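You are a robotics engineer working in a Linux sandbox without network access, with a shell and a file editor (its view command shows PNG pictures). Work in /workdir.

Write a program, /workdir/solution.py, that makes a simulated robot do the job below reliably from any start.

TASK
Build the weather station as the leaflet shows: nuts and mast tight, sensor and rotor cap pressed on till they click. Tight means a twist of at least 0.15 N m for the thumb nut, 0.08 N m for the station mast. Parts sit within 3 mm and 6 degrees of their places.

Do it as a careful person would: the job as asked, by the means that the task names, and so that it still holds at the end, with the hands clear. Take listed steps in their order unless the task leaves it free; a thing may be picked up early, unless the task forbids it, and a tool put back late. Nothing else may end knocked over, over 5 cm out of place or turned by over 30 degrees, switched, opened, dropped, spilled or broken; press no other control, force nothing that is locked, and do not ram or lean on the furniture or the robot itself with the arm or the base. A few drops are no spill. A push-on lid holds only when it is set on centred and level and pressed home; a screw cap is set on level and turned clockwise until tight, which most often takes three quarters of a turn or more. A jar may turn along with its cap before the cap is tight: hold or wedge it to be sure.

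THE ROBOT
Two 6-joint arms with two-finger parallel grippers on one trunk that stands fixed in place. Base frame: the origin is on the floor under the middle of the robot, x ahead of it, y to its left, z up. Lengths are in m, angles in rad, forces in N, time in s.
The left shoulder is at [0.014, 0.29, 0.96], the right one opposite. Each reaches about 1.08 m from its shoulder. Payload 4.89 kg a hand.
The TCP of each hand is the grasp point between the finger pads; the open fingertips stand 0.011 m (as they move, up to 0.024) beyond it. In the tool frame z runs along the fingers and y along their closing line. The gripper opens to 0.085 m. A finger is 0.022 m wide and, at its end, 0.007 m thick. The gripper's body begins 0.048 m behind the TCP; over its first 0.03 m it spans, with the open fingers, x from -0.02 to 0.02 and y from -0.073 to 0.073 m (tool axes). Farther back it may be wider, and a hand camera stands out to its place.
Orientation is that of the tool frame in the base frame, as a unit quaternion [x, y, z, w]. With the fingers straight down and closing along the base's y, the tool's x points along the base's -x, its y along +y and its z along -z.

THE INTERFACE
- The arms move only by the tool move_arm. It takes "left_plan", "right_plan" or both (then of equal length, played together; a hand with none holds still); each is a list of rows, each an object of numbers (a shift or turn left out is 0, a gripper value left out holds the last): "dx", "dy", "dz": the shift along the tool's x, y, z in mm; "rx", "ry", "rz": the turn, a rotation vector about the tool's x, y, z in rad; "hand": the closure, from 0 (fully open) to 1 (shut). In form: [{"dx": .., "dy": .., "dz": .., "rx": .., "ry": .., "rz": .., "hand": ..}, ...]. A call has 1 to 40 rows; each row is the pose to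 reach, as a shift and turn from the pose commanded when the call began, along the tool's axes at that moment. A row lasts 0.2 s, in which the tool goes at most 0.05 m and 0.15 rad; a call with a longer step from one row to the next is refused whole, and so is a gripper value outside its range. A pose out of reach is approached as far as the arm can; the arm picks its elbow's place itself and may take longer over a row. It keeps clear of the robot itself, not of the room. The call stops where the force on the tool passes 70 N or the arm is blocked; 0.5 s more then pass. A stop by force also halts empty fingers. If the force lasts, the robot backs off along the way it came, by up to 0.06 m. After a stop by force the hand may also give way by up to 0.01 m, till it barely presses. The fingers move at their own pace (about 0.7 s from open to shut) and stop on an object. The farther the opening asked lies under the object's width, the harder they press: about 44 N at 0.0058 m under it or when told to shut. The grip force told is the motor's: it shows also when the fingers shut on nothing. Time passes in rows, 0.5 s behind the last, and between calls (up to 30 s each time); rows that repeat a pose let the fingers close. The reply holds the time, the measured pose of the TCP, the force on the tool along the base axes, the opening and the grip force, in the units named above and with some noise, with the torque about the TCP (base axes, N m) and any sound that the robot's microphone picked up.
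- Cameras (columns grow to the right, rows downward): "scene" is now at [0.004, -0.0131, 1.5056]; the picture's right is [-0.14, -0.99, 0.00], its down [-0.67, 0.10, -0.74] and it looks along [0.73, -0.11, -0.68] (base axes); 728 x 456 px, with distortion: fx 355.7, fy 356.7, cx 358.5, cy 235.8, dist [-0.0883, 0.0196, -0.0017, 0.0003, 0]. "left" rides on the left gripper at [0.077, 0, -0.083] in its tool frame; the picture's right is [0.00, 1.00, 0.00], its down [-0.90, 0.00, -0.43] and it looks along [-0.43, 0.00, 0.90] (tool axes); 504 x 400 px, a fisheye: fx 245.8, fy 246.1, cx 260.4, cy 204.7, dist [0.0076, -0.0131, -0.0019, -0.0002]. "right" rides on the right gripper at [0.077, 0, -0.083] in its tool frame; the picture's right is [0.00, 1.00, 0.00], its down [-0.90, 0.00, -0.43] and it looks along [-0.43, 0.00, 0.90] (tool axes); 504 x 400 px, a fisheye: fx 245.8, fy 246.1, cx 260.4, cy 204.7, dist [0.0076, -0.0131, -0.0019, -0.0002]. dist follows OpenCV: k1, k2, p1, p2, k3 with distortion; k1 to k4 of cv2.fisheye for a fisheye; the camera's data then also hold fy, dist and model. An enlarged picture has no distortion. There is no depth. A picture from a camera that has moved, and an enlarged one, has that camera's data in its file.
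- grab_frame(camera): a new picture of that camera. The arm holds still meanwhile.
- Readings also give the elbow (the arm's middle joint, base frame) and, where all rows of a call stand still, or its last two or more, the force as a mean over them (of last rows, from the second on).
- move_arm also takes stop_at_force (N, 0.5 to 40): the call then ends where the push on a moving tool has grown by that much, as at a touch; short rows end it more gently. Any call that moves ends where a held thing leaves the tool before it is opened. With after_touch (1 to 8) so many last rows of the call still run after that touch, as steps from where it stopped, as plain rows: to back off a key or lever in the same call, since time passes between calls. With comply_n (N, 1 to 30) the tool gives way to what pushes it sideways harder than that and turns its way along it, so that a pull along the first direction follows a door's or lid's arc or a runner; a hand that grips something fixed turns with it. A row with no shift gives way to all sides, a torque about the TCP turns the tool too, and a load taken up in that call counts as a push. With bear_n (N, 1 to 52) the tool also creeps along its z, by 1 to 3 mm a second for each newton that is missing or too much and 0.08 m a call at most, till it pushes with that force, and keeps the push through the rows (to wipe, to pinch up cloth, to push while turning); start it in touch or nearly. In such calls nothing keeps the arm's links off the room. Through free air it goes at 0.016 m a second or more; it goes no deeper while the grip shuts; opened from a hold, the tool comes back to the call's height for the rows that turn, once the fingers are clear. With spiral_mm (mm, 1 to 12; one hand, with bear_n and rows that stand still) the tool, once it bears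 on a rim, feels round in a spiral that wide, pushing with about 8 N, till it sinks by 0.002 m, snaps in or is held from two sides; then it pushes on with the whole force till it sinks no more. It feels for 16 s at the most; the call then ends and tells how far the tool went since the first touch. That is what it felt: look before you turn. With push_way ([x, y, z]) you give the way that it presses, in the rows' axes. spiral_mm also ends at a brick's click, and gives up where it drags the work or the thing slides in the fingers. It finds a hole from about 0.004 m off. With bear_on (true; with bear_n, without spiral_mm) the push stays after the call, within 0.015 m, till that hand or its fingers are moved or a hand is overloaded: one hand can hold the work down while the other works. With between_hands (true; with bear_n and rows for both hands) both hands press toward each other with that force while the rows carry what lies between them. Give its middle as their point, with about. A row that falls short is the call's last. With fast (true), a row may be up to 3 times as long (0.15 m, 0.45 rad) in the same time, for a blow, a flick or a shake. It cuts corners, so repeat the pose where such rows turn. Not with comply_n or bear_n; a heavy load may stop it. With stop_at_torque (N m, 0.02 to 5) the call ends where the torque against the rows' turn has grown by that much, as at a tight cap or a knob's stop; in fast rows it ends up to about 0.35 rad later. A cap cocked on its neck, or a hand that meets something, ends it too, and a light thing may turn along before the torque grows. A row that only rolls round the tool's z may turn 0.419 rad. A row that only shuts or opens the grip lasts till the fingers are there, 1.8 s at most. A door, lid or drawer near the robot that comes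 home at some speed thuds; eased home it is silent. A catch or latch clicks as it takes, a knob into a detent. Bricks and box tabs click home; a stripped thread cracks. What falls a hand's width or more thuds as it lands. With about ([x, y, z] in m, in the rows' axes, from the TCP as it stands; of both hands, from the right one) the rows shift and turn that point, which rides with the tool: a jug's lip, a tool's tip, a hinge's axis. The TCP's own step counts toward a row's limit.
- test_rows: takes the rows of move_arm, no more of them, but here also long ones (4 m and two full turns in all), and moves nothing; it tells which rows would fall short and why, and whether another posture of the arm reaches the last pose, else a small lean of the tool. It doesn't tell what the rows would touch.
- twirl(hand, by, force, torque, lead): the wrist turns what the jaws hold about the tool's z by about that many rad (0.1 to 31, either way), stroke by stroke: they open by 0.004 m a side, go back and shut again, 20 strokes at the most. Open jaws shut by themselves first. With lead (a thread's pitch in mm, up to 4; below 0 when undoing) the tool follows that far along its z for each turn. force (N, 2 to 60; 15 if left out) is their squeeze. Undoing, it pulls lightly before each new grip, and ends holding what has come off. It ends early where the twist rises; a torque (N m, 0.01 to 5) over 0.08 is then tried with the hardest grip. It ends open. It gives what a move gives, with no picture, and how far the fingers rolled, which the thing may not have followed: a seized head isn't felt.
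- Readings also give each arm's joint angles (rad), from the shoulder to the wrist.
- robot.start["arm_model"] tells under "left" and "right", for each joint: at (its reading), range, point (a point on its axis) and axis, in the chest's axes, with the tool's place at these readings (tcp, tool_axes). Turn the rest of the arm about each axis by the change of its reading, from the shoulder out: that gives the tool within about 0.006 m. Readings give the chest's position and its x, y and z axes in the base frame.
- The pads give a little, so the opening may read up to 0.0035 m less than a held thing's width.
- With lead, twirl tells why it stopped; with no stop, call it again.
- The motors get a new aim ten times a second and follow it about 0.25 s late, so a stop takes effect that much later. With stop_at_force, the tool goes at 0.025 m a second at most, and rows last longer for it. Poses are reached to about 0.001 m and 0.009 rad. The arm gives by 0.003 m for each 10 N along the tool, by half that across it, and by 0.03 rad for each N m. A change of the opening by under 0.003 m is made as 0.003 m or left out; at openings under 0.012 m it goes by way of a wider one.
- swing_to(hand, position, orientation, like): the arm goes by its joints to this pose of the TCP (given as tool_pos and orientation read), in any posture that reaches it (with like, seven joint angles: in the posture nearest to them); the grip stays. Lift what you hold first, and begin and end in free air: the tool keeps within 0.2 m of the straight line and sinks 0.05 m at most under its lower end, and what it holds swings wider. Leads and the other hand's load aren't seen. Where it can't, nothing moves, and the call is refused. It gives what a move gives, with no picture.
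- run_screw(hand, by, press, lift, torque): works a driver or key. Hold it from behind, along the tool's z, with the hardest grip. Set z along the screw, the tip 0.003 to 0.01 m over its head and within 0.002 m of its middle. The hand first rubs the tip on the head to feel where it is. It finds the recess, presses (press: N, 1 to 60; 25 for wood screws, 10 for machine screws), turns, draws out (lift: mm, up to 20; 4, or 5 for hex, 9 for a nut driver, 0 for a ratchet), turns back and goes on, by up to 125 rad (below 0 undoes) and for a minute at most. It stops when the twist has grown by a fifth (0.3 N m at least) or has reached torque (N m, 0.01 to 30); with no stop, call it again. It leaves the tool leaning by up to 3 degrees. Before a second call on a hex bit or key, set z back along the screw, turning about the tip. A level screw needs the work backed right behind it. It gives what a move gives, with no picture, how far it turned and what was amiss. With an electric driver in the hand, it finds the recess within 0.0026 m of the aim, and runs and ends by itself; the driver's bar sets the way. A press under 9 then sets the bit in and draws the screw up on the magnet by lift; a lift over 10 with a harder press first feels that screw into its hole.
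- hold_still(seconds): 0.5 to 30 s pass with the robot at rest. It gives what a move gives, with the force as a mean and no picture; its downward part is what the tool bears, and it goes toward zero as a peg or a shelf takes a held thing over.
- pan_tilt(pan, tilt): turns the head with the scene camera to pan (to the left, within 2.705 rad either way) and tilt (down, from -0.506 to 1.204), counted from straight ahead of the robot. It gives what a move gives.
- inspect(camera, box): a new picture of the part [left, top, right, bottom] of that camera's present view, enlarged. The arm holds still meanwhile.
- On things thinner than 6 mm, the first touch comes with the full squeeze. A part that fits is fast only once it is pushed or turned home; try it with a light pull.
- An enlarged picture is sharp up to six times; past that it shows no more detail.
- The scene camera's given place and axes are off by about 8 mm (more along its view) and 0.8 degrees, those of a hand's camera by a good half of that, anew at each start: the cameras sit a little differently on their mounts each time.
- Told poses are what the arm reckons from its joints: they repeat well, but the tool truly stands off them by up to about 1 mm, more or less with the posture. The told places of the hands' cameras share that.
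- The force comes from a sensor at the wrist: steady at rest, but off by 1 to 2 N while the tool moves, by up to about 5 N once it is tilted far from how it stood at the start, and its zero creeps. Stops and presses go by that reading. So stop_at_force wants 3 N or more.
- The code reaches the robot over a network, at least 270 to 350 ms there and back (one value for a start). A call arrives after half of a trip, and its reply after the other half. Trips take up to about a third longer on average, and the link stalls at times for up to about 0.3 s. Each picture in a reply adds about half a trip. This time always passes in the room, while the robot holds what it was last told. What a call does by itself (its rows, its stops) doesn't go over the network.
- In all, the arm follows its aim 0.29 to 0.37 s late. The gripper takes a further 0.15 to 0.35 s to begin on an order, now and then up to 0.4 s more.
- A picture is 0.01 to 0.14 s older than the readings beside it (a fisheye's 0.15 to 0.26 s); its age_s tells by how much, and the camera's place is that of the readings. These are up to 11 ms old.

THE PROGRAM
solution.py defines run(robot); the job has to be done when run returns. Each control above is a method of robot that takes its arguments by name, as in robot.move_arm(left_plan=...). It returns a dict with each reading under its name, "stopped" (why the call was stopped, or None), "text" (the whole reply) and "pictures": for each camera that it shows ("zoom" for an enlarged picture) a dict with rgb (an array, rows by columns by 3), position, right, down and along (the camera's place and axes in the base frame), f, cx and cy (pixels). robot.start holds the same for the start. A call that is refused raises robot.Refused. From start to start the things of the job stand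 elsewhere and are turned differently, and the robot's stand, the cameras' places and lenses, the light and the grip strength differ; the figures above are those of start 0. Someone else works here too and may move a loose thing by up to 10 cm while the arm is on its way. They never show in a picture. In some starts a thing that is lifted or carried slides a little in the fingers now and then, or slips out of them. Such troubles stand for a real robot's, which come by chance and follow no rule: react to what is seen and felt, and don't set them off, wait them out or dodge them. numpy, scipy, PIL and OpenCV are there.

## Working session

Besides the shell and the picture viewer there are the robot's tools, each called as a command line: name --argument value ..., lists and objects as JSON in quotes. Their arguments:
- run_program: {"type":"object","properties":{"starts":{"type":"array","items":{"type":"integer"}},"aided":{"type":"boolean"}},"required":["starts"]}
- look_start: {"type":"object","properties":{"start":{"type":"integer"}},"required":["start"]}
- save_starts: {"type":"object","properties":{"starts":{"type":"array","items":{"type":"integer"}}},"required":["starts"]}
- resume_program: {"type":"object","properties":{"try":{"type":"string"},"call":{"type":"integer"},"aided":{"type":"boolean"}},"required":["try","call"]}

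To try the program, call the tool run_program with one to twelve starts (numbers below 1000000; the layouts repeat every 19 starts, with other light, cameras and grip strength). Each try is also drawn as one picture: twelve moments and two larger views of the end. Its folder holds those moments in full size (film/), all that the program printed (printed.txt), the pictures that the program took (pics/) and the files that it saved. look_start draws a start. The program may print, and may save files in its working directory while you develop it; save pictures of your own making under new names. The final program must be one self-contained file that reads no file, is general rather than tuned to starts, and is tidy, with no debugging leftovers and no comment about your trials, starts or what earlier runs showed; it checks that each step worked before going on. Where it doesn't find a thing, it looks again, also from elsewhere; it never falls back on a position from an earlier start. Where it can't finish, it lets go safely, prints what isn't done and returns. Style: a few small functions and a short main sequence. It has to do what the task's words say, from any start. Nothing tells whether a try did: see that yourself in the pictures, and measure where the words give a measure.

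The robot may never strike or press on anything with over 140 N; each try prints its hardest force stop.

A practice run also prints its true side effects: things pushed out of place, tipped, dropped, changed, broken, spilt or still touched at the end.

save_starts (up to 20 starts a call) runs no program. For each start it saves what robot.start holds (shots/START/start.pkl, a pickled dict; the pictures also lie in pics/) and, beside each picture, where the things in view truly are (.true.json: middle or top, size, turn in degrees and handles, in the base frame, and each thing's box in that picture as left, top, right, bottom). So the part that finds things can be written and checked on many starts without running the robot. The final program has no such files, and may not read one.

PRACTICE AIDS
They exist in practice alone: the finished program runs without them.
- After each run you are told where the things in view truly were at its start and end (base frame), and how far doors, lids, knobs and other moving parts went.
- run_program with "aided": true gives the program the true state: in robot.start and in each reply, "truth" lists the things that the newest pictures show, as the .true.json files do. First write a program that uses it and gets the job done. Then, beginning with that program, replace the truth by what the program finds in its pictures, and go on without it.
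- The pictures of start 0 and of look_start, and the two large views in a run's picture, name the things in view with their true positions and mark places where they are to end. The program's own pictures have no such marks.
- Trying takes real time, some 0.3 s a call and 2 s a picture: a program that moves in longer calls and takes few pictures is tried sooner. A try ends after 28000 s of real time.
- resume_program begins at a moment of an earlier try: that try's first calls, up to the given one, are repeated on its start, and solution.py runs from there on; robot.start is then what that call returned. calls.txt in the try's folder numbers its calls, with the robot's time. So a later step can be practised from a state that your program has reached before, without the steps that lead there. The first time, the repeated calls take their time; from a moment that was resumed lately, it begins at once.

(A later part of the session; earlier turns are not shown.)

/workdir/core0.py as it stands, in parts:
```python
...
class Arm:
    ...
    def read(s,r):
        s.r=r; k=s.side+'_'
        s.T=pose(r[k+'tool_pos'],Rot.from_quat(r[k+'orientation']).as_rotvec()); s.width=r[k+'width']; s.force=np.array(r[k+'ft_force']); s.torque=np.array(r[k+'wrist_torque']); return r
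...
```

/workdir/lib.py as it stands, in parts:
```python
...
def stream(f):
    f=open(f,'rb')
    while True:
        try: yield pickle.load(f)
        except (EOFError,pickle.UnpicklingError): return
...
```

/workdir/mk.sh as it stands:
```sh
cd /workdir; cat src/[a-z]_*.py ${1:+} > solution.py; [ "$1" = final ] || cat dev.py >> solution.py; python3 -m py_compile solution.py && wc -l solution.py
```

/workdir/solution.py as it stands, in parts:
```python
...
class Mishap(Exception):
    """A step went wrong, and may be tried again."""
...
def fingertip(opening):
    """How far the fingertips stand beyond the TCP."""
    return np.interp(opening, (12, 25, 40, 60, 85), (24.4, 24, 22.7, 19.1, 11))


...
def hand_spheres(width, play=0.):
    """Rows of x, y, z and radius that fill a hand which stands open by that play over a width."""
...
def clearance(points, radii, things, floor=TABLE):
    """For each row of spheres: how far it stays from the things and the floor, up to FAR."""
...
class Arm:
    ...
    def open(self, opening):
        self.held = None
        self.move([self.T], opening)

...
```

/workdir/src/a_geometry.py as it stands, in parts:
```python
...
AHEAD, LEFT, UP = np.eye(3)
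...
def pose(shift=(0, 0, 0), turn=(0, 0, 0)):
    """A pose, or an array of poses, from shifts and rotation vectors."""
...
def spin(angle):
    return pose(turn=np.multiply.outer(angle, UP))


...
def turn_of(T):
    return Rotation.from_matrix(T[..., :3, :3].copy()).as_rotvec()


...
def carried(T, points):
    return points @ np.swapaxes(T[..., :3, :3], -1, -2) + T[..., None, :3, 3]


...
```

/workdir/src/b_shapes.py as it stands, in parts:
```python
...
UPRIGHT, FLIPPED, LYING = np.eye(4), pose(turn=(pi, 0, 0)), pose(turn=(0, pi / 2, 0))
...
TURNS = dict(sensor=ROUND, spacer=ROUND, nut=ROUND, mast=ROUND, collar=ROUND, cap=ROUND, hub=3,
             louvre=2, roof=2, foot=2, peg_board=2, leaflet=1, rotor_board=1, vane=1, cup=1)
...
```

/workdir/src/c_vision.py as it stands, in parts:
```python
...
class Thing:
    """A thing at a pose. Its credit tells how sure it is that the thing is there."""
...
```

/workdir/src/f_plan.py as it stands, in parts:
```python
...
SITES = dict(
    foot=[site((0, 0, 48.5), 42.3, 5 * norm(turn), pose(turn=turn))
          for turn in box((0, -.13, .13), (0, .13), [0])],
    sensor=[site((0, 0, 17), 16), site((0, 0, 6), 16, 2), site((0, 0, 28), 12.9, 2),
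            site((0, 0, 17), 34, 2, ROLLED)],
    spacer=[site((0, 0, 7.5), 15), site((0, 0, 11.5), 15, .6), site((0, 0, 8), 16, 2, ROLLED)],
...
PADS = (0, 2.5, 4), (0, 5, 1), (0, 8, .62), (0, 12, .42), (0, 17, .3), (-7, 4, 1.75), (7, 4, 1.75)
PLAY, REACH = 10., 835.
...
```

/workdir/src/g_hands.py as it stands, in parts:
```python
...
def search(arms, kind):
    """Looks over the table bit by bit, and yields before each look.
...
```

```bash
cd /workdir && cat dev.py && ls runs | tail -15 && ls runs/030_start238 && grep -n -i "cup" runs/030_start238/log.txt | head -40
```

```text
# ================= development footer (never part of the final program)
import pickle as _pickle, time as _time, traceback as _tb
class _D: log=None; n=0; t=0.; views=0; depth=0; arms=None; scene=None; hook=None; snap=None; limit=3600
def _say(*a):
    if a and str(a[0])=='>' and a[1].startswith('mount'): a=(*a,_time.strftime('%H:%M:%S'))
    print(f'{_D.n:4d} {_D.t:6.1f} {_time.process_time():5.1f} '+'  '*_D.depth+' '.join(map(str,a)),file=_D.log,flush=True)
def _snap(what,d):
    if _D.snap: _pickle.dump((_D.n,what,d),_D.snap); _D.snap.flush()
def _s(x):
    if isinstance(x,Thing): return f'{x.kind}({x.T[0,3]:.1f},{x.T[1,3]:.1f},{x.T[2,3]-740:.1f} up{x.T[2,2]:.2f}'+(f' c{x.credit:.2f})' if x.credit<9 else ')')
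    if isinstance(x,Arm): return x.name
    if isinstance(x,View): return f'v{getattr(x,"n","?")}'
    if isinstance(x,Step): return f'{x.kind}#{[s is x for s in STEPS].index(True)+1}'
    if isinstance(x,Options): return f'{x.arm.name}:{x.possible.sum()}'
    if isinstance(x,np.ndarray):
        if x.shape==(4,4): return f'[{x[0,3]:.1f},{x[1,3]:.1f},{x[2,3]-740:.1f} lean{lean_of(x):.2f}]'
        return str(x.round(1).tolist()) if x.size<7 else f'arr{x.shape}'
    if isinstance(x,(list,tuple)):
        if x and isinstance(x[0],Arm) and len(x)==2 and isinstance(x[1],Arm): return ''
        return '('+' '.join(map(_s,x[:8]))+')'
    if isinstance(x,(float,np.floating)): return f'{x:.2f}'
    if isinstance(x,(Scene,dict)): return ''
    return getattr(x,'__name__',None) or str(x)
def _trace(owner,name,enter=True):
    f=owner[name] if isinstance(owner,dict) else getattr(owner,name)
    @functools.wraps(f)
    def g(*a,**k):
        head=name+' '+' '.join(map(_s,a))
        if enter: _say('>',head)
        if _D.hook: _D.hook(name,a,k)
        _D.depth+=enter
        try: r=f(*a,**k)
        except (Mishap,Unfinished) as e:
            _D.depth-=enter; _say('!',name,repr(e)); raise
        _D.depth-=enter
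        if r is not None or not enter: _say('<' if enter else '=',name if enter else head,'->',_s(r))
        return r
    if isinstance(owner,dict): owner[name]=g
    else: setattr(owner,name,g)
for _n in 'survey calibrate stand_foot mount look_over bring find examine take relay hand_over set_down put_aside tip_over rake lower press_home screw_nut screw_mast twirl carry_foot survey_round check_grasp'.split():
    if _n in globals(): _trace(globals(),_n)
for _n in 'is_seated plan_site plan_relay plan_handover plan_rake best_pair'.split():
    if _n in globals(): _trace(globals(),_n,False)
for _k,_v in FINISH.items(): FINISH[_k]=globals()[_v.__name__]
_trace(Arm,'touch',False)
_settle=settle
def settle(thing,views,others,*a,**k):
    T=thing.T; m=thing.middle; r=_settle(thing,views,others,*a,**k)
    _say('  settle',_s(thing),_s(views),'moved',_s(thing.middle-m),'turn',(turn_of(thing.T@inv(T))*100).round(1).tolist(),f'share {r:.2f}')
    _snap('settle',dict(kind=thing.kind,before=T,after=thing.T,views=[getattr(v,'n',0) for v in views],share=r))
    if _D.hook: _D.hook('settled',(thing,views,others,T),{})
    return r
def _changes(name):
    f=getattr(Scene,name)
    def g(self,*a,**k):
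        old=list(self.loose); r=f(self,*a,**k)
        d=['+'+_s(t) for t in self.loose if t not in old]+['-'+_s(t) for t in old if t not in self.loose]
        if d: _say(' ',name,' '.join(d))
        if _D.hook: _D.hook(name,(self,*a),k)
        return r
    setattr(Scene,name,g)
for _n in ('discover','forget','locate'): _changes(_n)
_route=Arm.route
def _route2(self,goal,spheres):
    try: return _route(self,goal,spheres)
    except Mishap:
        _say('NO ROUTE',self.name,_s(self.T),_s(goal),self.joints(np.array([self.T,goal])).round(2).tolist())
        _pickle.dump((self.name,self.T,goal,spheres,[(t.kind,t.T) for t in self.obstacles()]),open('noroute.pkl','wb')); raise
Arm.route=_route2
_look=Arm.look
def _look2(self,*a,**k):
    v=_look(self,*a,**k); v.n=_D.n; sc=self.scene
    L=lambda ts:[(t.kind,t.T) for t in ts]
    _snap('look',dict(side=self.name,error=self.camera.error,table=self.camera.table,near=L(v.near),fixtures=L(sc.fixtures),station=L(sc.station),loose=L(sc.loose),T=self.T,width=self.width,grasp=self.grasp if self.held else None))
    return v
Arm.look=_look2
_init=Arm.__init__
def _init2(self,*a):
    _init(self,*a); _D.arms=((_D.arms or [])+[self])[-2:]; _D.scene=self.scene
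Arm.__init__=_init2
class _Recorder:
    def __init__(s,robot,rec):
        s.r,s.start,s.Refused,s.rec=robot,robot.start,robot.Refused,rec
        if rec: _pickle.dump(('start',{},robot.start),rec); rec.flush()
    def __getattr__(s,k):
        def f(**kw):
            try: r=getattr(s.r,k)(**kw)
            except s.Refused as e:
                _say('REFUSED',k,e)
                if s.rec: _pickle.dump((k,kw,str(e)),s.rec); s.rec.flush()
                raise
            _D.n+=1; _D.t=r.get('t',_D.t)
            if _D.t>_D.limit: raise RuntimeError('time limit')
            if s.rec:
                q=dict(r); q['pictures']={c:{**p,'rgb':cv2.imencode('.png',p['rgb'])[1]} for c,p in (r.get('pictures') or {}).items()}
                _pickle.dump((k,kw,q),s.rec); s.rec.flush()
            extra=[l for l in r.get('text','').split('\n') if l and not l.startswith(('t:','left_','right_','chest','head','left joints','right joints','pictures'))]
            side='left' if 'left_plan' in kw or kw.get('hand')=='left' else 'right'
            opts={a:b for a,b in kw.items() if not a.endswith('plan') and a!='push_way'}
            if k not in('inspect','grab_frame','hold_still') and (extra or opts):
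                _say(f'  [{k} {side} {opts}] z={r[side+"_tool_pos"][2]*1000-740:.1f} w={r[side+"_width"]*1000:.1f} F={r[side+"_ft_force"]}',' | '.join(extra).replace("the force on the tool changed by as much as was asked; the commanded pose now lies on the row's line, as far along as the tool got",'force')[:400])
            return r
        return f
_run=run
def run(robot,log='log.txt',rec='rec.pkl',snap='snap.pkl'):
    _D.snap=snap and open(snap,'wb'); _D.log=open(log,'w'); _D.n=_D.depth=0
    try: _run(_Recorder(robot,rec and open(rec,'wb')))
    except Exception:
        _say(_tb.format_exc()); print(_tb.format_exc()[-600:])
    _say('END',' '.join(map(_s,_D.scene.station))); print(f'calls {_D.n} t {_D.t:.0f} cpu {_time.process_time():.0f} mem {__import__("resource").getrusage(0).ru_maxrss//1024}')
029_start220
029_start222
029_start224
029_start227
029_start231
030_start220
030_start232
030_start234
030_start236
030_start237
030_start238
030_start240
030_start242
030_start244
030_start245
calls.txt
film
film.png
log.txt
pics
printed.txt
rec.pkl
snap.pkl
solution.py
12:  56  127.6  12.1     discover +cup(720.0,-547.0,7.0 up-0.02 c1.32) +cup(709.3,-474.1,6.9 up0.00 c1.36) +hub(735.5,-372.5,8.0 up1.00 c1.04) +cap(822.2,-582.3,0.1 up1.00 c0.95)
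13:  56  127.6  12.5     discover +cup(642.2,-161.4,6.8 up0.03 c1.29) +spacer(781.4,-226.9,-0.0 up1.00 c1.13)
655: 502 1624.9 101.3 > mount  cup#17 23:54:05
656: 502 1624.9 101.3   > look_over  cup#17
659: 504 1628.9 102.0   > bring  cup#17
660: 504 1628.9 102.0     > find  cup
661: 504 1628.9 102.0       > examine  cup(642.2,-161.4,6.8 up0.03 c1.29)
662: 508 1636.6 103.0           settle cup(642.0,-161.9,6.9 up0.23 c1.13) (v506 v508) moved [-0.8, 0.2, 0.4] turn [2.3, 19.2, -4.7] share 0.84
663: 508 1636.6 103.3           settle cup(633.9,-161.3,10.0 up-0.23 c0.73) (v506 v508) moved [0.3, 0.8, 6.1] turn [-12.2, 23.6, -2.9] share 0.53
664: 508 1636.6 103.5           settle cup(637.8,-161.9,5.5 up0.98 c0.82) (v506 v508) moved [-2.1, 0.5, -3.0] turn [-14.8, 6.6, -6.6] share 0.45
665: 508 1636.6 103.8           settle cup(638.9,-160.7,11.9 up-0.97 c0.78) (v506 v508) moved [-0.6, 0.7, 1.9] turn [1.2, 4.6, -1.6] share 0.33
666: 508 1636.6 104.0           settle cup(650.0,-163.7,8.0 up-0.19 c0.54) (v506 v508) moved [1.0, 0.5, 5.1] turn [-4.0, 22.6, 12.6] share 0.36
667: 508 1636.6 104.1           locate +cup(642.0,-161.9,6.9 up0.23 c1.34) -cup(642.2,-161.4,6.8 up0.03 c1.29)
668: 508 1636.6 104.1       < examine -> (cup(642.0,-161.9,6.9 up0.23 c1.34) (v506 v508))
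669: 508 1636.6 104.1     < find -> (cup(642.0,-161.9,6.9 up0.23 c1.34) (v506 v508))
671: 508 1636.6 104.5     = plan_handover  cup(642.0,-161.9,6.9 up0.23 c1.34) left:41 right:1 -> (1497 24 [863.4,10.7,72.5 lean2.50])
672: 508 1636.6 104.5     > take left:41 1497 cup(642.0,-161.9,6.9 up0.23 c1.34) (v506 v508)
673: 512 1652.4 104.8         settle cup(641.8,-162.1,6.6 up0.23 c1.34) (v512) moved [-0.1, -0.2, -0.2] turn [-0.0, 0.0, 0.4] share 0.87
676: 516 1660.7 104.8     ! take Mishap('the cup was not between the fingers')
677: 516 1660.7 104.8   ! bring Mishap('the cup was not between the fingers')
678: 516 1660.7 104.8 ! mount Mishap('the cup was not between the fingers')
680: 522 1677.4 105.4     discover +cup(615.2,-147.4,6.5 up0.02 c1.21)
681: 522 1677.4 105.4 > mount  cup#17 23:55:01
682: 522 1677.4 105.4   > look_over  cup#17
684: 526 1684.4 106.2       settle cup(725.1,-42.6,212.9 up1.00) (v524 v526) moved [-0.3, -0.6, 2.6] turn [0.0, 0.0, -1.7] share 0.19
685: 526 1684.4 106.2     = is_seated  cup#17 (v524 v526) -> None
686: 526 1684.4 106.2   > bring  cup#17
687: 526 1684.4 106.2     > find  cup
688: 526 1684.4 106.2       > examine  cup(615.2,-147.4,6.5 up0.02 c1.21)
689: 530 1692.0 107.3           settle cup(614.9,-146.3,6.4 up0.23 c1.06) (v528 v530) moved [-0.8, -0.5, 0.5] turn [-12.5, 15.9, -5.3] share 0.83
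690: 530 1692.0 107.6           settle cup(608.6,-151.0,8.5 up-0.22 c0.81) (v528 v530) moved [-0.9, 1.9, 5.4] turn [-24.6, 5.2, -4.1] share 0.54
691: 530 1692.0 107.9           settle cup(611.6,-149.5,5.3 up0.98 c0.80) (v528 v530) moved [-1.4, -0.2, -2.6] turn [-20.6, -3.2, -2.8] share 0.44
692: 530 1692.0 108.2           settle cup(625.6,-140.3,12.0 up0.01 c0.56) (v528 v530) moved [0.9, 1.3, 6.3] turn [-3.7, -1.5, -2.1] share 0.33
693: 530 1692.0 108.5           settle cup(611.8,-148.6,4.2 up-0.97 c0.74) (v528 v530) moved [-0.6, 0.6, -5.1] turn [-0.5, 0.9, 1.7] share 0.29
694: 530 1692.0 108.5           locate +cup(614.9,-146.3,6.4 up0.23 c1.33) -cup(615.2,-147.4,6.5 up0.02 c1.21)
695: 530 1692.0 108.5       < examine -> (cup(614.9,-146.3,6.4 up0.23 c1.33) (v528 v530))
696: 530 1692.0 108.5     < find -> (cup(614.9,-146.3,6.4 up0.23 c1.33) (v528 v530))
698: 530 1692.0 108.9     = plan_handover  cup(614.9,-146.3,6.4 up0.23 c1.33) left:43 right:1 -> (1037 24 [862.4,15.3,75.5 lean2.36])
699: 530 1692.0 108.9     > take left:43 1037 cup(614.9,-146.3,6.4 up0.23 c1.33) (v528 v530)
700: 534 1708.0 109.2         settle cup(615.5,-147.2,6.2 up0.23 c1.33) (v534) moved [0.8, -0.8, -0.3] turn [-0.0, 0.0, 0.6] share 0.86
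```

```bash
cd /workdir && cat chk.py && cat lib.py
```

```text
"python chk.py BATCH: clicks, torques and contacts of each try"
import sys,glob,re
exec(open('/workdir/lib.py').read())
for d in sorted(glob.glob(f'/workdir/runs/{sys.argv[1]}_*')):
    L=open(d+'/log.txt').read(); calls=[c for c in stream(d+'/rec.pkl') if not isinstance(c[2],str)]
    hs=[c[2] for c in calls if c[0]=='hold_still']; side='left' if re.findall(r"\[twirl (\w+)",L)[-1]=='left' else 'right'
    tz=np.array([r[side+'_wrist_torque'][2] for r in hs]); tz=tz[:len(tz)//3*3].reshape(-1,3).mean(1)
    F=max(norm(c[2].get(s+'_ft_force') or [0]) for c in calls for s in('left','right'))
    print(d[-8:],'snaps',L.count('heard: snap'),'nut stops',L.count('< twirl -> the twist at the wrist rose'),'hard',L.count('< twirl -> it turns too hard'),'mast tz',(tz-tz[0]).round(2).tolist(),'leant',L.count('leant'),'spirals',L.count('spiral_mm'),'maxF',round(F),'relays',L.count('> relay'),'rakes',L.count('> rake'),'refused',L.count('REFUSED'),'noroute',L.count('NO ROUTE'))
import glob as _g
for _f in sorted(_g.glob('/workdir/src/[a-z]_*.py')): exec(compile(open(_f).read(),_f,'exec'))
def draw(view,things,others=None,sc=1,im=None,col=(0,255,0)):
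    im=cv2.resize(np.uint8(view.rgb),None,fx=sc,fy=sc) if im is None else im
    for t in things:
        P,S=view.edges(t,things if others is None else others)
        for a,b in zip((view.project(carried(t.T,P-S*.3))+.5)*sc-.5,(view.project(carried(t.T,P+S*.3))+.5)*sc-.5):
            cv2.line(im,tuple(np.round(a*16).astype(int)),tuple(np.round(b*16).astype(int)),col,1,cv2.LINE_AA,4)
    return im
def sheet(ims,f='/workdir/tmp/a.png',cols=4):
    ims=list(ims)+[ims[0]*0]*(-len(ims)%cols); cv2.imwrite(f,np.vstack([np.hstack(ims[k:k+cols]) for k in range(0,len(ims),cols)])[:,:,::-1])
PAL=dict(table=(70,50,40),wood=(200,150,90),grass=(60,110,20),green=(0,170,120),blue=(60,120,255),white=(255,255,255),grey=(170,0,200),yellow=(255,230,0),orange=(255,120,0),red=(255,0,0))
def classes(view):
    ev=view.colours(); return np.uint8(sum(np.maximum(ev[k],0)[...,None]*np.array(c) for k,c in PAL.items()))
import pickle
def stream(f):
    f=open(f,'rb')
    while True:
        try: yield pickle.load(f)
        except (EOFError,pickle.UnpicklingError): return
class Run:
    "a recorded run: R.view(n), R.things(n), R.settles, R.calls[n]"
    def __init__(s,name):
        s.dir=_g.glob(f'/workdir/runs/{name}*' if '_' in str(name) else f'/workdir/runs/*_start{name}')[0] if '_' in str(name) else sorted(_g.glob(f'/workdir/runs/*_start{name}'))[-1]
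        s.calls=[c for c in stream(s.dir+'/rec.pkl') if not isinstance(c[2],str)]
        for c in s.calls[1:]:
            if c[0]!='inspect': c[2]['pictures']={}
        s.looks={}; s.settles=[]; s.cams={}
        for n,w,d in stream(s.dir+'/snap.pkl'):
            if w=='look': s.looks[n]=d
            elif w=='settle': s.settles.append((n,d))
        for n,d in s.looks.items():
            c=s.cams.setdefault(d['side'],Camera()); c.error,c.table=d['error'],d['table']
    def view(s,n):
        p=dict(s.calls[n][2]['pictures']['zoom']); p['rgb']=cv2.imdecode(p['rgb'],1); d=s.looks[n]
        v=View(p,s.cams[d['side']],[Thing(*t) for t in d['near']]); v.n=n; return v
    def things(s,n,groups=('fixtures','station','loose')): return [Thing(*t) for g in groups for t in s.looks[n][g]]
    def after(s,n): return min([m for m in s.looks if m>n] or [n])
    def pic(s,n,sc=1,size=504,later=True):
        v=s.view(n); th=s.things(s.after(n) if later else n); im=draw(v,th,sc=sc)
        for m,d in s.settles:
            if d['views'][-1]==n: im=draw(v,[Thing(d['kind'],d['after'])],[t for t in th if t.kind!=d['kind'] or norm(t.T-d['after'])>10],sc=sc,im=im,col=(255,0,255)) if not (v.near and v.near[-1].kind==d['kind']) else draw(View_without(v),[Thing(d['kind'],d['after'])],[],sc=sc,im=im,col=(255,0,255))
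        out=np.zeros((int(size*sc),int(size*sc),3),np.uint8); im=im[:len(out),:len(out)]; out[:im.shape[0],:im.shape[1]]=im
        cv2.putText(out,str(n),(5,20),0,.6,(255,255,0),2); return out
def View_without(v):
    import copy; v=copy.copy(v); v.near=v.near[:-1]; return v
def recal(R,zs=.2,quiet=False):
    ns=sorted(R.looks); log=open(R.dir+'/log.txt').read().split('\n')
    for c in [int(l.split()[0]) for l in log if '> calibrate' in l]:
        vs=[n for n in ns if n>c][:6]; th=R.things(R.after(vs[-1])); views=[R.view(n) for n in vs]
        t=min([t for t in th if t.kind in('foot','louvre','roof')],key=lambda t:sum(norm(v.project(t.middle)-v.size/2) for v in views))
        t.T=pose(np.r_[t.T[:2,3],TABLE])@spin(turn_of(t.T)[2]); views[0].camera.error=views[0].camera.error.copy()
        for _ in 0,1: fit(t,views,th,(8,8,zs,.001,.001,.08),reaches=(8,6,4,3,3,3),camera=views[0].camera)
        if not quiet: print(t.kind,t.T[:3,3].round(1),views[0].camera.error[:3,3].round(1),turn_of(views[0].camera.error).round(4))
```

```bash
cd /workdir && cat > tmp/cupstat.py <<'E'
import re,glob,collections
exec(open('/workdir/lib.py').read())
def table(kind):
    out=[]
    tilts = pose(turn=np.outer(np.arange(0, 2 * pi, pi / 12), LEFT))[:, None]
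    for (si,(frame, width, cost)), (x, depth, risk) in itertools.product(enumerate(SITES[kind]), PADS):
        G = frame @ tilts @ spin(np.array([0, pi][:1 + (TURNS[kind] < 3)]))
        G = (G @ pose((x, 0, depth - fingertip(width)))).reshape(-1, 4, 4)
        spheres = hand_spheres(width, PLAY)
        gap = clearance(carried(G, spheres[:, :3]), spheres[:, 3], [Thing(kind, UPRIGHT)], -1e3)
        out += [(si,x,depth)]*int((gap>2).sum())
    return out
tb={k:table(k) for k in ('cup','spacer','sensor','nut','vane','collar','hub','cap')}
st=collections.defaultdict(collections.Counter)
for d in sorted(glob.glob('runs/029_*')+glob.glob('runs/030_*')):
    L=open(d+'/log.txt').read().split('\n')
    for i,l in enumerate(L):
        m=re.search(r'> take (\w+):\d+ (\d+) (\w+)\(.*up(\S+)',l)
        if m and m[3] in tb:
            res='ok'
            for l2 in L[i+1:i+12]:
                if '! take' in l2: res=l2.split("Mishap(")[1][:40]; break
                if re.search(r'> (take|hand_over|check_grasp|set_down)',l2): break
            st[m[3],tb[m[3]][int(m[2])], ('up' if float(m[4].strip(')'))>0.1 else 'dn') if m[3]=='cup' else ''][res]+=1
for k in sorted(st): print(k,dict(st[k]))
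E
python tmp/cupstat.py
```

```text
('cap', (0, -7, 4), '') {'ok': 8}
('cap', (0, 0, 5), '') {'ok': 2}
('cap', (0, 7, 4), '') {'ok': 11}
('collar', (0, -7, 4), '') {'ok': 1}
('collar', (0, 0, 5), '') {'ok': 14}
('collar', (0, 0, 8), '') {'ok': 1}
('collar', (0, 7, 4), '') {'ok': 1}
('collar', (1, 0, 8), '') {'ok': 5}
('cup', (2, -7, 4), 'dn') {'ok': 2}
('cup', (2, 7, 4), 'dn') {"'the cup was not between the fingers')": 1}
('cup', (3, -7, 4), 'up') {'ok': 1}
('cup', (3, 0, 5), 'dn') {'ok': 10}
('cup', (3, 0, 5), 'up') {'ok': 22}
('cup', (3, 0, 8), 'dn') {'ok': 51}
('cup', (3, 0, 8), 'up') {'ok': 1}
('cup', (3, 7, 4), 'dn') {'ok': 1}
('cup', (4, -7, 4), 'up') {"'the cup was not between the fingers')": 1}
('cup', (4, 0, 2.5), 'dn') {"'the cup slipped')": 1, 'ok': 1}
('cup', (4, 0, 2.5), 'up') {'ok': 1}
('cup', (4, 0, 5), 'up') {'ok': 1}
('cup', (4, 7, 4), 'dn') {'ok': 1}
('cup', (5, -7, 4), 'dn') {'ok': 2}
('cup', (5, 0, 5), 'dn') {'ok': 6}
('hub', (0, 0, 5), '') {'ok': 6}
('hub', (1, 0, 5), '') {'ok': 3}
('hub', (3, -7, 4), '') {'ok': 1}
('hub', (3, 0, 5), '') {'ok': 1}
('hub', (4, 0, 5), '') {'ok': 1}
('hub', (5, 0, 5), '') {"'the hub slipped')": 1, 'ok': 2}
('hub', (6, 0, 5), '') {'ok': 2}
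('hub', (7, 0, 5), '') {'ok': 5}
('nut', (0, -7, 4), '') {'ok': 8}
('nut', (0, 0, 5), '') {'ok': 42}
('sensor', (0, -7, 4), '') {'ok': 5}
('sensor', (0, 0, 5), '') {'ok': 3}
('sensor', (0, 0, 12), '') {'ok': 2}
('sensor', (0, 7, 4), '') {'ok': 15}
('sensor', (2, -7, 4), '') {'ok': 2}
('spacer', (0, -7, 4), '') {'ok': 1}
('spacer', (0, 0, 5), '') {'ok': 89, "'the spacer is no longer there')": 2}
('spacer', (0, 7, 4), '') {'ok': 2}
('spacer', (1, -7, 4), '') {'ok': 2}
('spacer', (1, 0, 5), '') {'ok': 20}
('spacer', (1, 0, 8), '') {'ok': 10}
('spacer', (1, 7, 4), '') {'ok': 5}
('vane', (0, -7, 4), '') {'ok': 1}
('vane', (0, 0, 5), '') {'ok': 15}
('vane', (0, 7, 4), '') {'ok': 1}
('vane', (1, -7, 4), '') {'ok': 1}
('vane', (1, 0, 5), '') {'ok': 3}
('vane', (2, 7, 4), '') {'ok': 1}
('vane', (4, 7, 4), '') {'ok': 1}
```

```bash
cd /workdir && cat > tmp/yaw.py <<'E'
import glob
exec(open('/workdir/lib.py').read())
for d in sorted(glob.glob('runs/029_*')+glob.glob('runs/030_*')):
    last=None
    for n,w,x in stream(d+'/snap.pkl'):
        if w=='look': last=x
    st=last['station']; f=st[0][1]
    print(d[-8:],len(st),[(k,round(np.degrees(turn_of(inv(f)@T)[2]))) for k,T in st if k in('vane','hub','mast','roof')])
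E
python tmp/yaw.py; ls start0/pics; python - <<'E'
import json
print(open('/workdir/start0/pics/000_scene.json').read()[:1500])
E
```

```text
start209 20 [('roof', 0), ('mast', 0), ('vane', 0), ('hub', 117)]
start210 20 [('roof', -1), ('mast', -1), ('vane', 3), ('hub', 129)]
start211 20 [('roof', -1), ('mast', -1), ('vane', -1), ('hub', -117)]
start214 20 [('roof', 0), ('mast', 0), ('vane', -1), ('hub', -124)]
start216 20 [('roof', -1), ('mast', 0), ('vane', 0), ('hub', -112)]
start220 19 [('roof', 0), ('mast', 0), ('vane', -1), ('hub', -1)]
start222 20 [('roof', 0), ('mast', 0), ('vane', 0), ('hub', -5)]
start224 20 [('roof', 0), ('mast', 0), ('vane', 0), ('hub', -5)]
start227 20 [('roof', 0), ('mast', 0), ('vane', 0), ('hub', -3)]
start231 20 [('roof', 1), ('mast', 0), ('vane', 1), ('hub', -4)]
start220 20 [('roof', 0), ('mast', 0), ('vane', 0), ('hub', 0)]
start232 20 [('roof', 0), ('mast', -1), ('vane', -1), ('hub', -1)]
start234 20 [('roof', 1), ('mast', 1), ('vane', 1), ('hub', -116)]
start236 20 [('roof', 1), ('mast', 1), ('vane', 0), ('hub', 2)]
start237 20 [('roof', 2), ('mast', 2), ('vane', 2), ('hub', 5)]
start238 20 [('roof', 0), ('mast', 0), ('vane', 1), ('hub', 123)]
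start240 20 [('roof', 0), ('mast', 0), ('vane', 0), ('hub', -117)]
start242 20 [('roof', 0), ('mast', 0), ('vane', 0), ('hub', 8)]
start244 20 [('roof', 0), ('mast', 0), ('vane', 0), ('hub', -116)]
start245 20 [('roof', 0), ('mast', 0), ('vane', -1), ('hub', -6)]
000_left.json
000_left.png
000_right.json
000_right.png
000_scene.json
000_scene.png
{"position": [0.004, -0.0131, 1.5056], "right": [-0.143, -0.9897, 0.0], "down": [-0.6684, 0.0966, -0.7375], "along": [0.7299, -0.1055, -0.6754], "f": 355.7, "cx": 358.5, "cy": 235.8, "fy": 356.7, "dist": [-0.0883, 0.0196, -0.0017, 0.0003, 0], "model": "radial", "age_s": 0.018}
```

View /workdir/runs/030_start238/film.png

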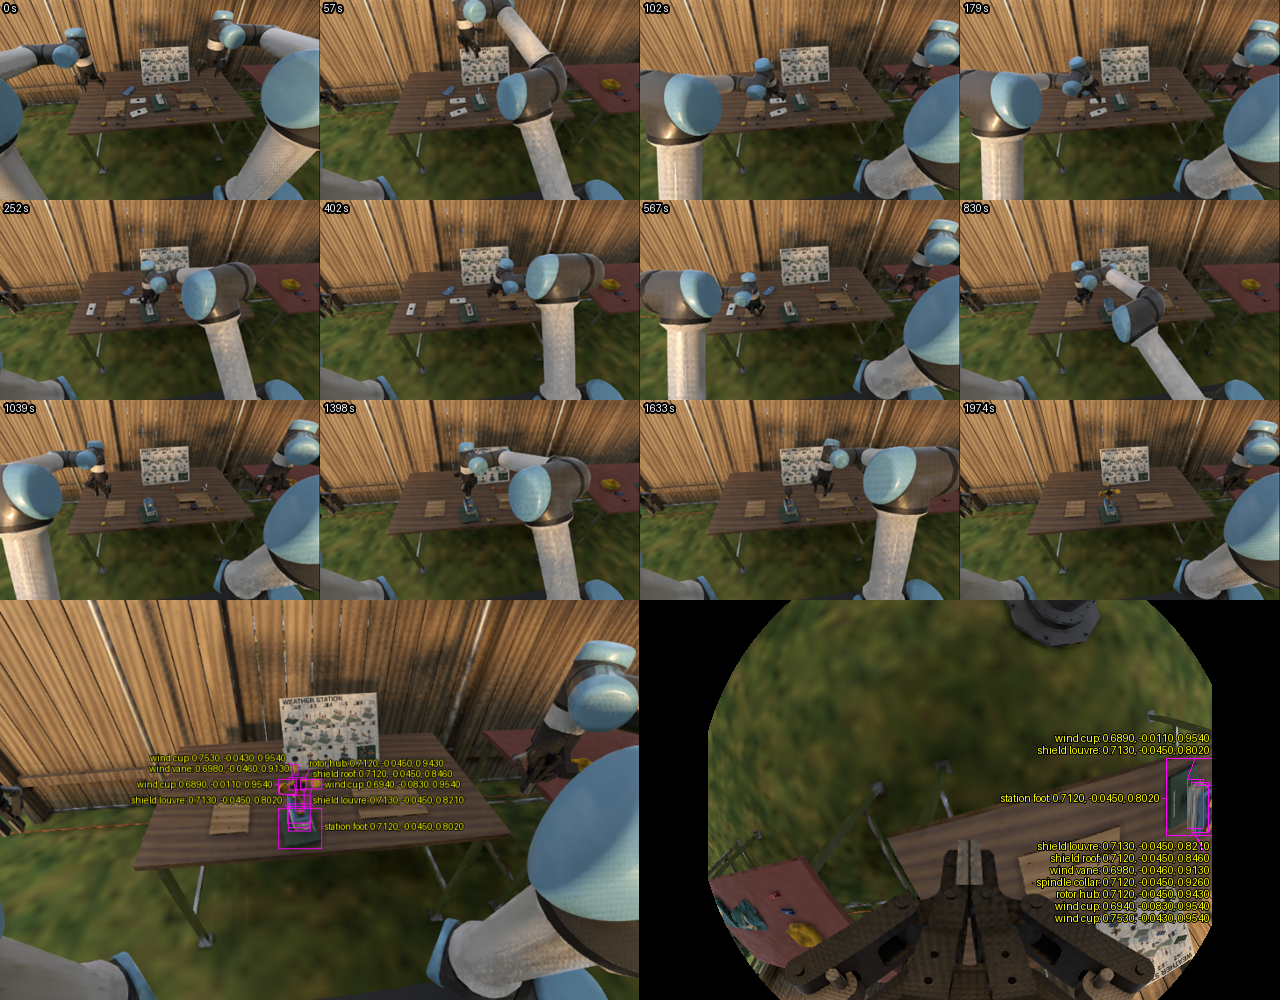

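```bash
cd /workdir && ./mk.sh final && grep -n -i -E "pickle|open\(|truth|debug|trial|start [0-9]|_D\b|TODO" solution.py; awk 'length>100' solution.py | wc -l; python -m pyflakes solution.py 2>&1 | head; python - <<'E'
import ast,collections
src=open('/workdir/solution.py').read(); t=ast.parse(src)
names=collections.Counter(n.id for n in ast.walk(t) if isinstance(n,ast.Name) and isinstance(n.ctx,ast.Load))
names.update(n.attr for n in ast.walk(t) if isinstance(n,ast.Attribute) and isinstance(n.ctx,ast.Load))
defs=[n for n in ast.walk(t) if isinstance(n,(ast.FunctionDef,ast.ClassDef))]
print('unused defs',[d.name for d in defs if not names[d.name] and not d.name.startswith('__')])
print('unused globals',[x.id for n in t.body if isinstance(n,ast.Assign) for tg in n.targets for x in ast.walk(tg) if isinstance(x,ast.Name) and not names[x.id]])
print('longest',sorted([(d.end_lineno-d.lineno+1,d.name) for d in defs if isinstance(d,ast.FunctionDef)])[-8:])
E
tail -18 solution.py; cp solution.py old/final_031.py; df -h /workdir | tail -1; free -m | head -2
```

```text
1947 solution.py
1092:    def open(self, opening):
1099:            self.open(width + 10)
1530:    arm.open(min(arm.width + 8, WIDEST))
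1608:    giver.open(giver.width + PLAY)
0
python3.13: No module named pyflakes
unused defs ['run']
unused globals []
longest [(23, 'plan_rake'), (23, 'survey'), (23, 'take'), (26, '__init__'), (26, 'plan_relay'), (27, 'fit'), (27, 'plan_handover'), (29, 'identify')]
        arm.go(arm.home)


def run(robot):
    scene = Scene()
    arms = left, right = [Arm(robot, name, scene) for name in ('left', 'right')]
    left.other, right.other = right, left
    try:
        persist(arms, survey, tries=3)
        persist(arms, stand_foot)
        for step in STEPS:
            install(arms, step)
        print('The weather station is built.')
    except Unfinished as reason:
        left_over = ', '.join(step.kind for step in STEPS[max(len(scene.station) - 1, 0):])
        print(f'Not finished: {reason}. Not yet put on: {left_over}.')
    for arm in arms:
        withdraw(arm)
/dev/vda        252G  9.5G   72G  12% /
               total        used        free      shared  buff/cache   available
Mem:            3984         386        3067          13         787        3597
```

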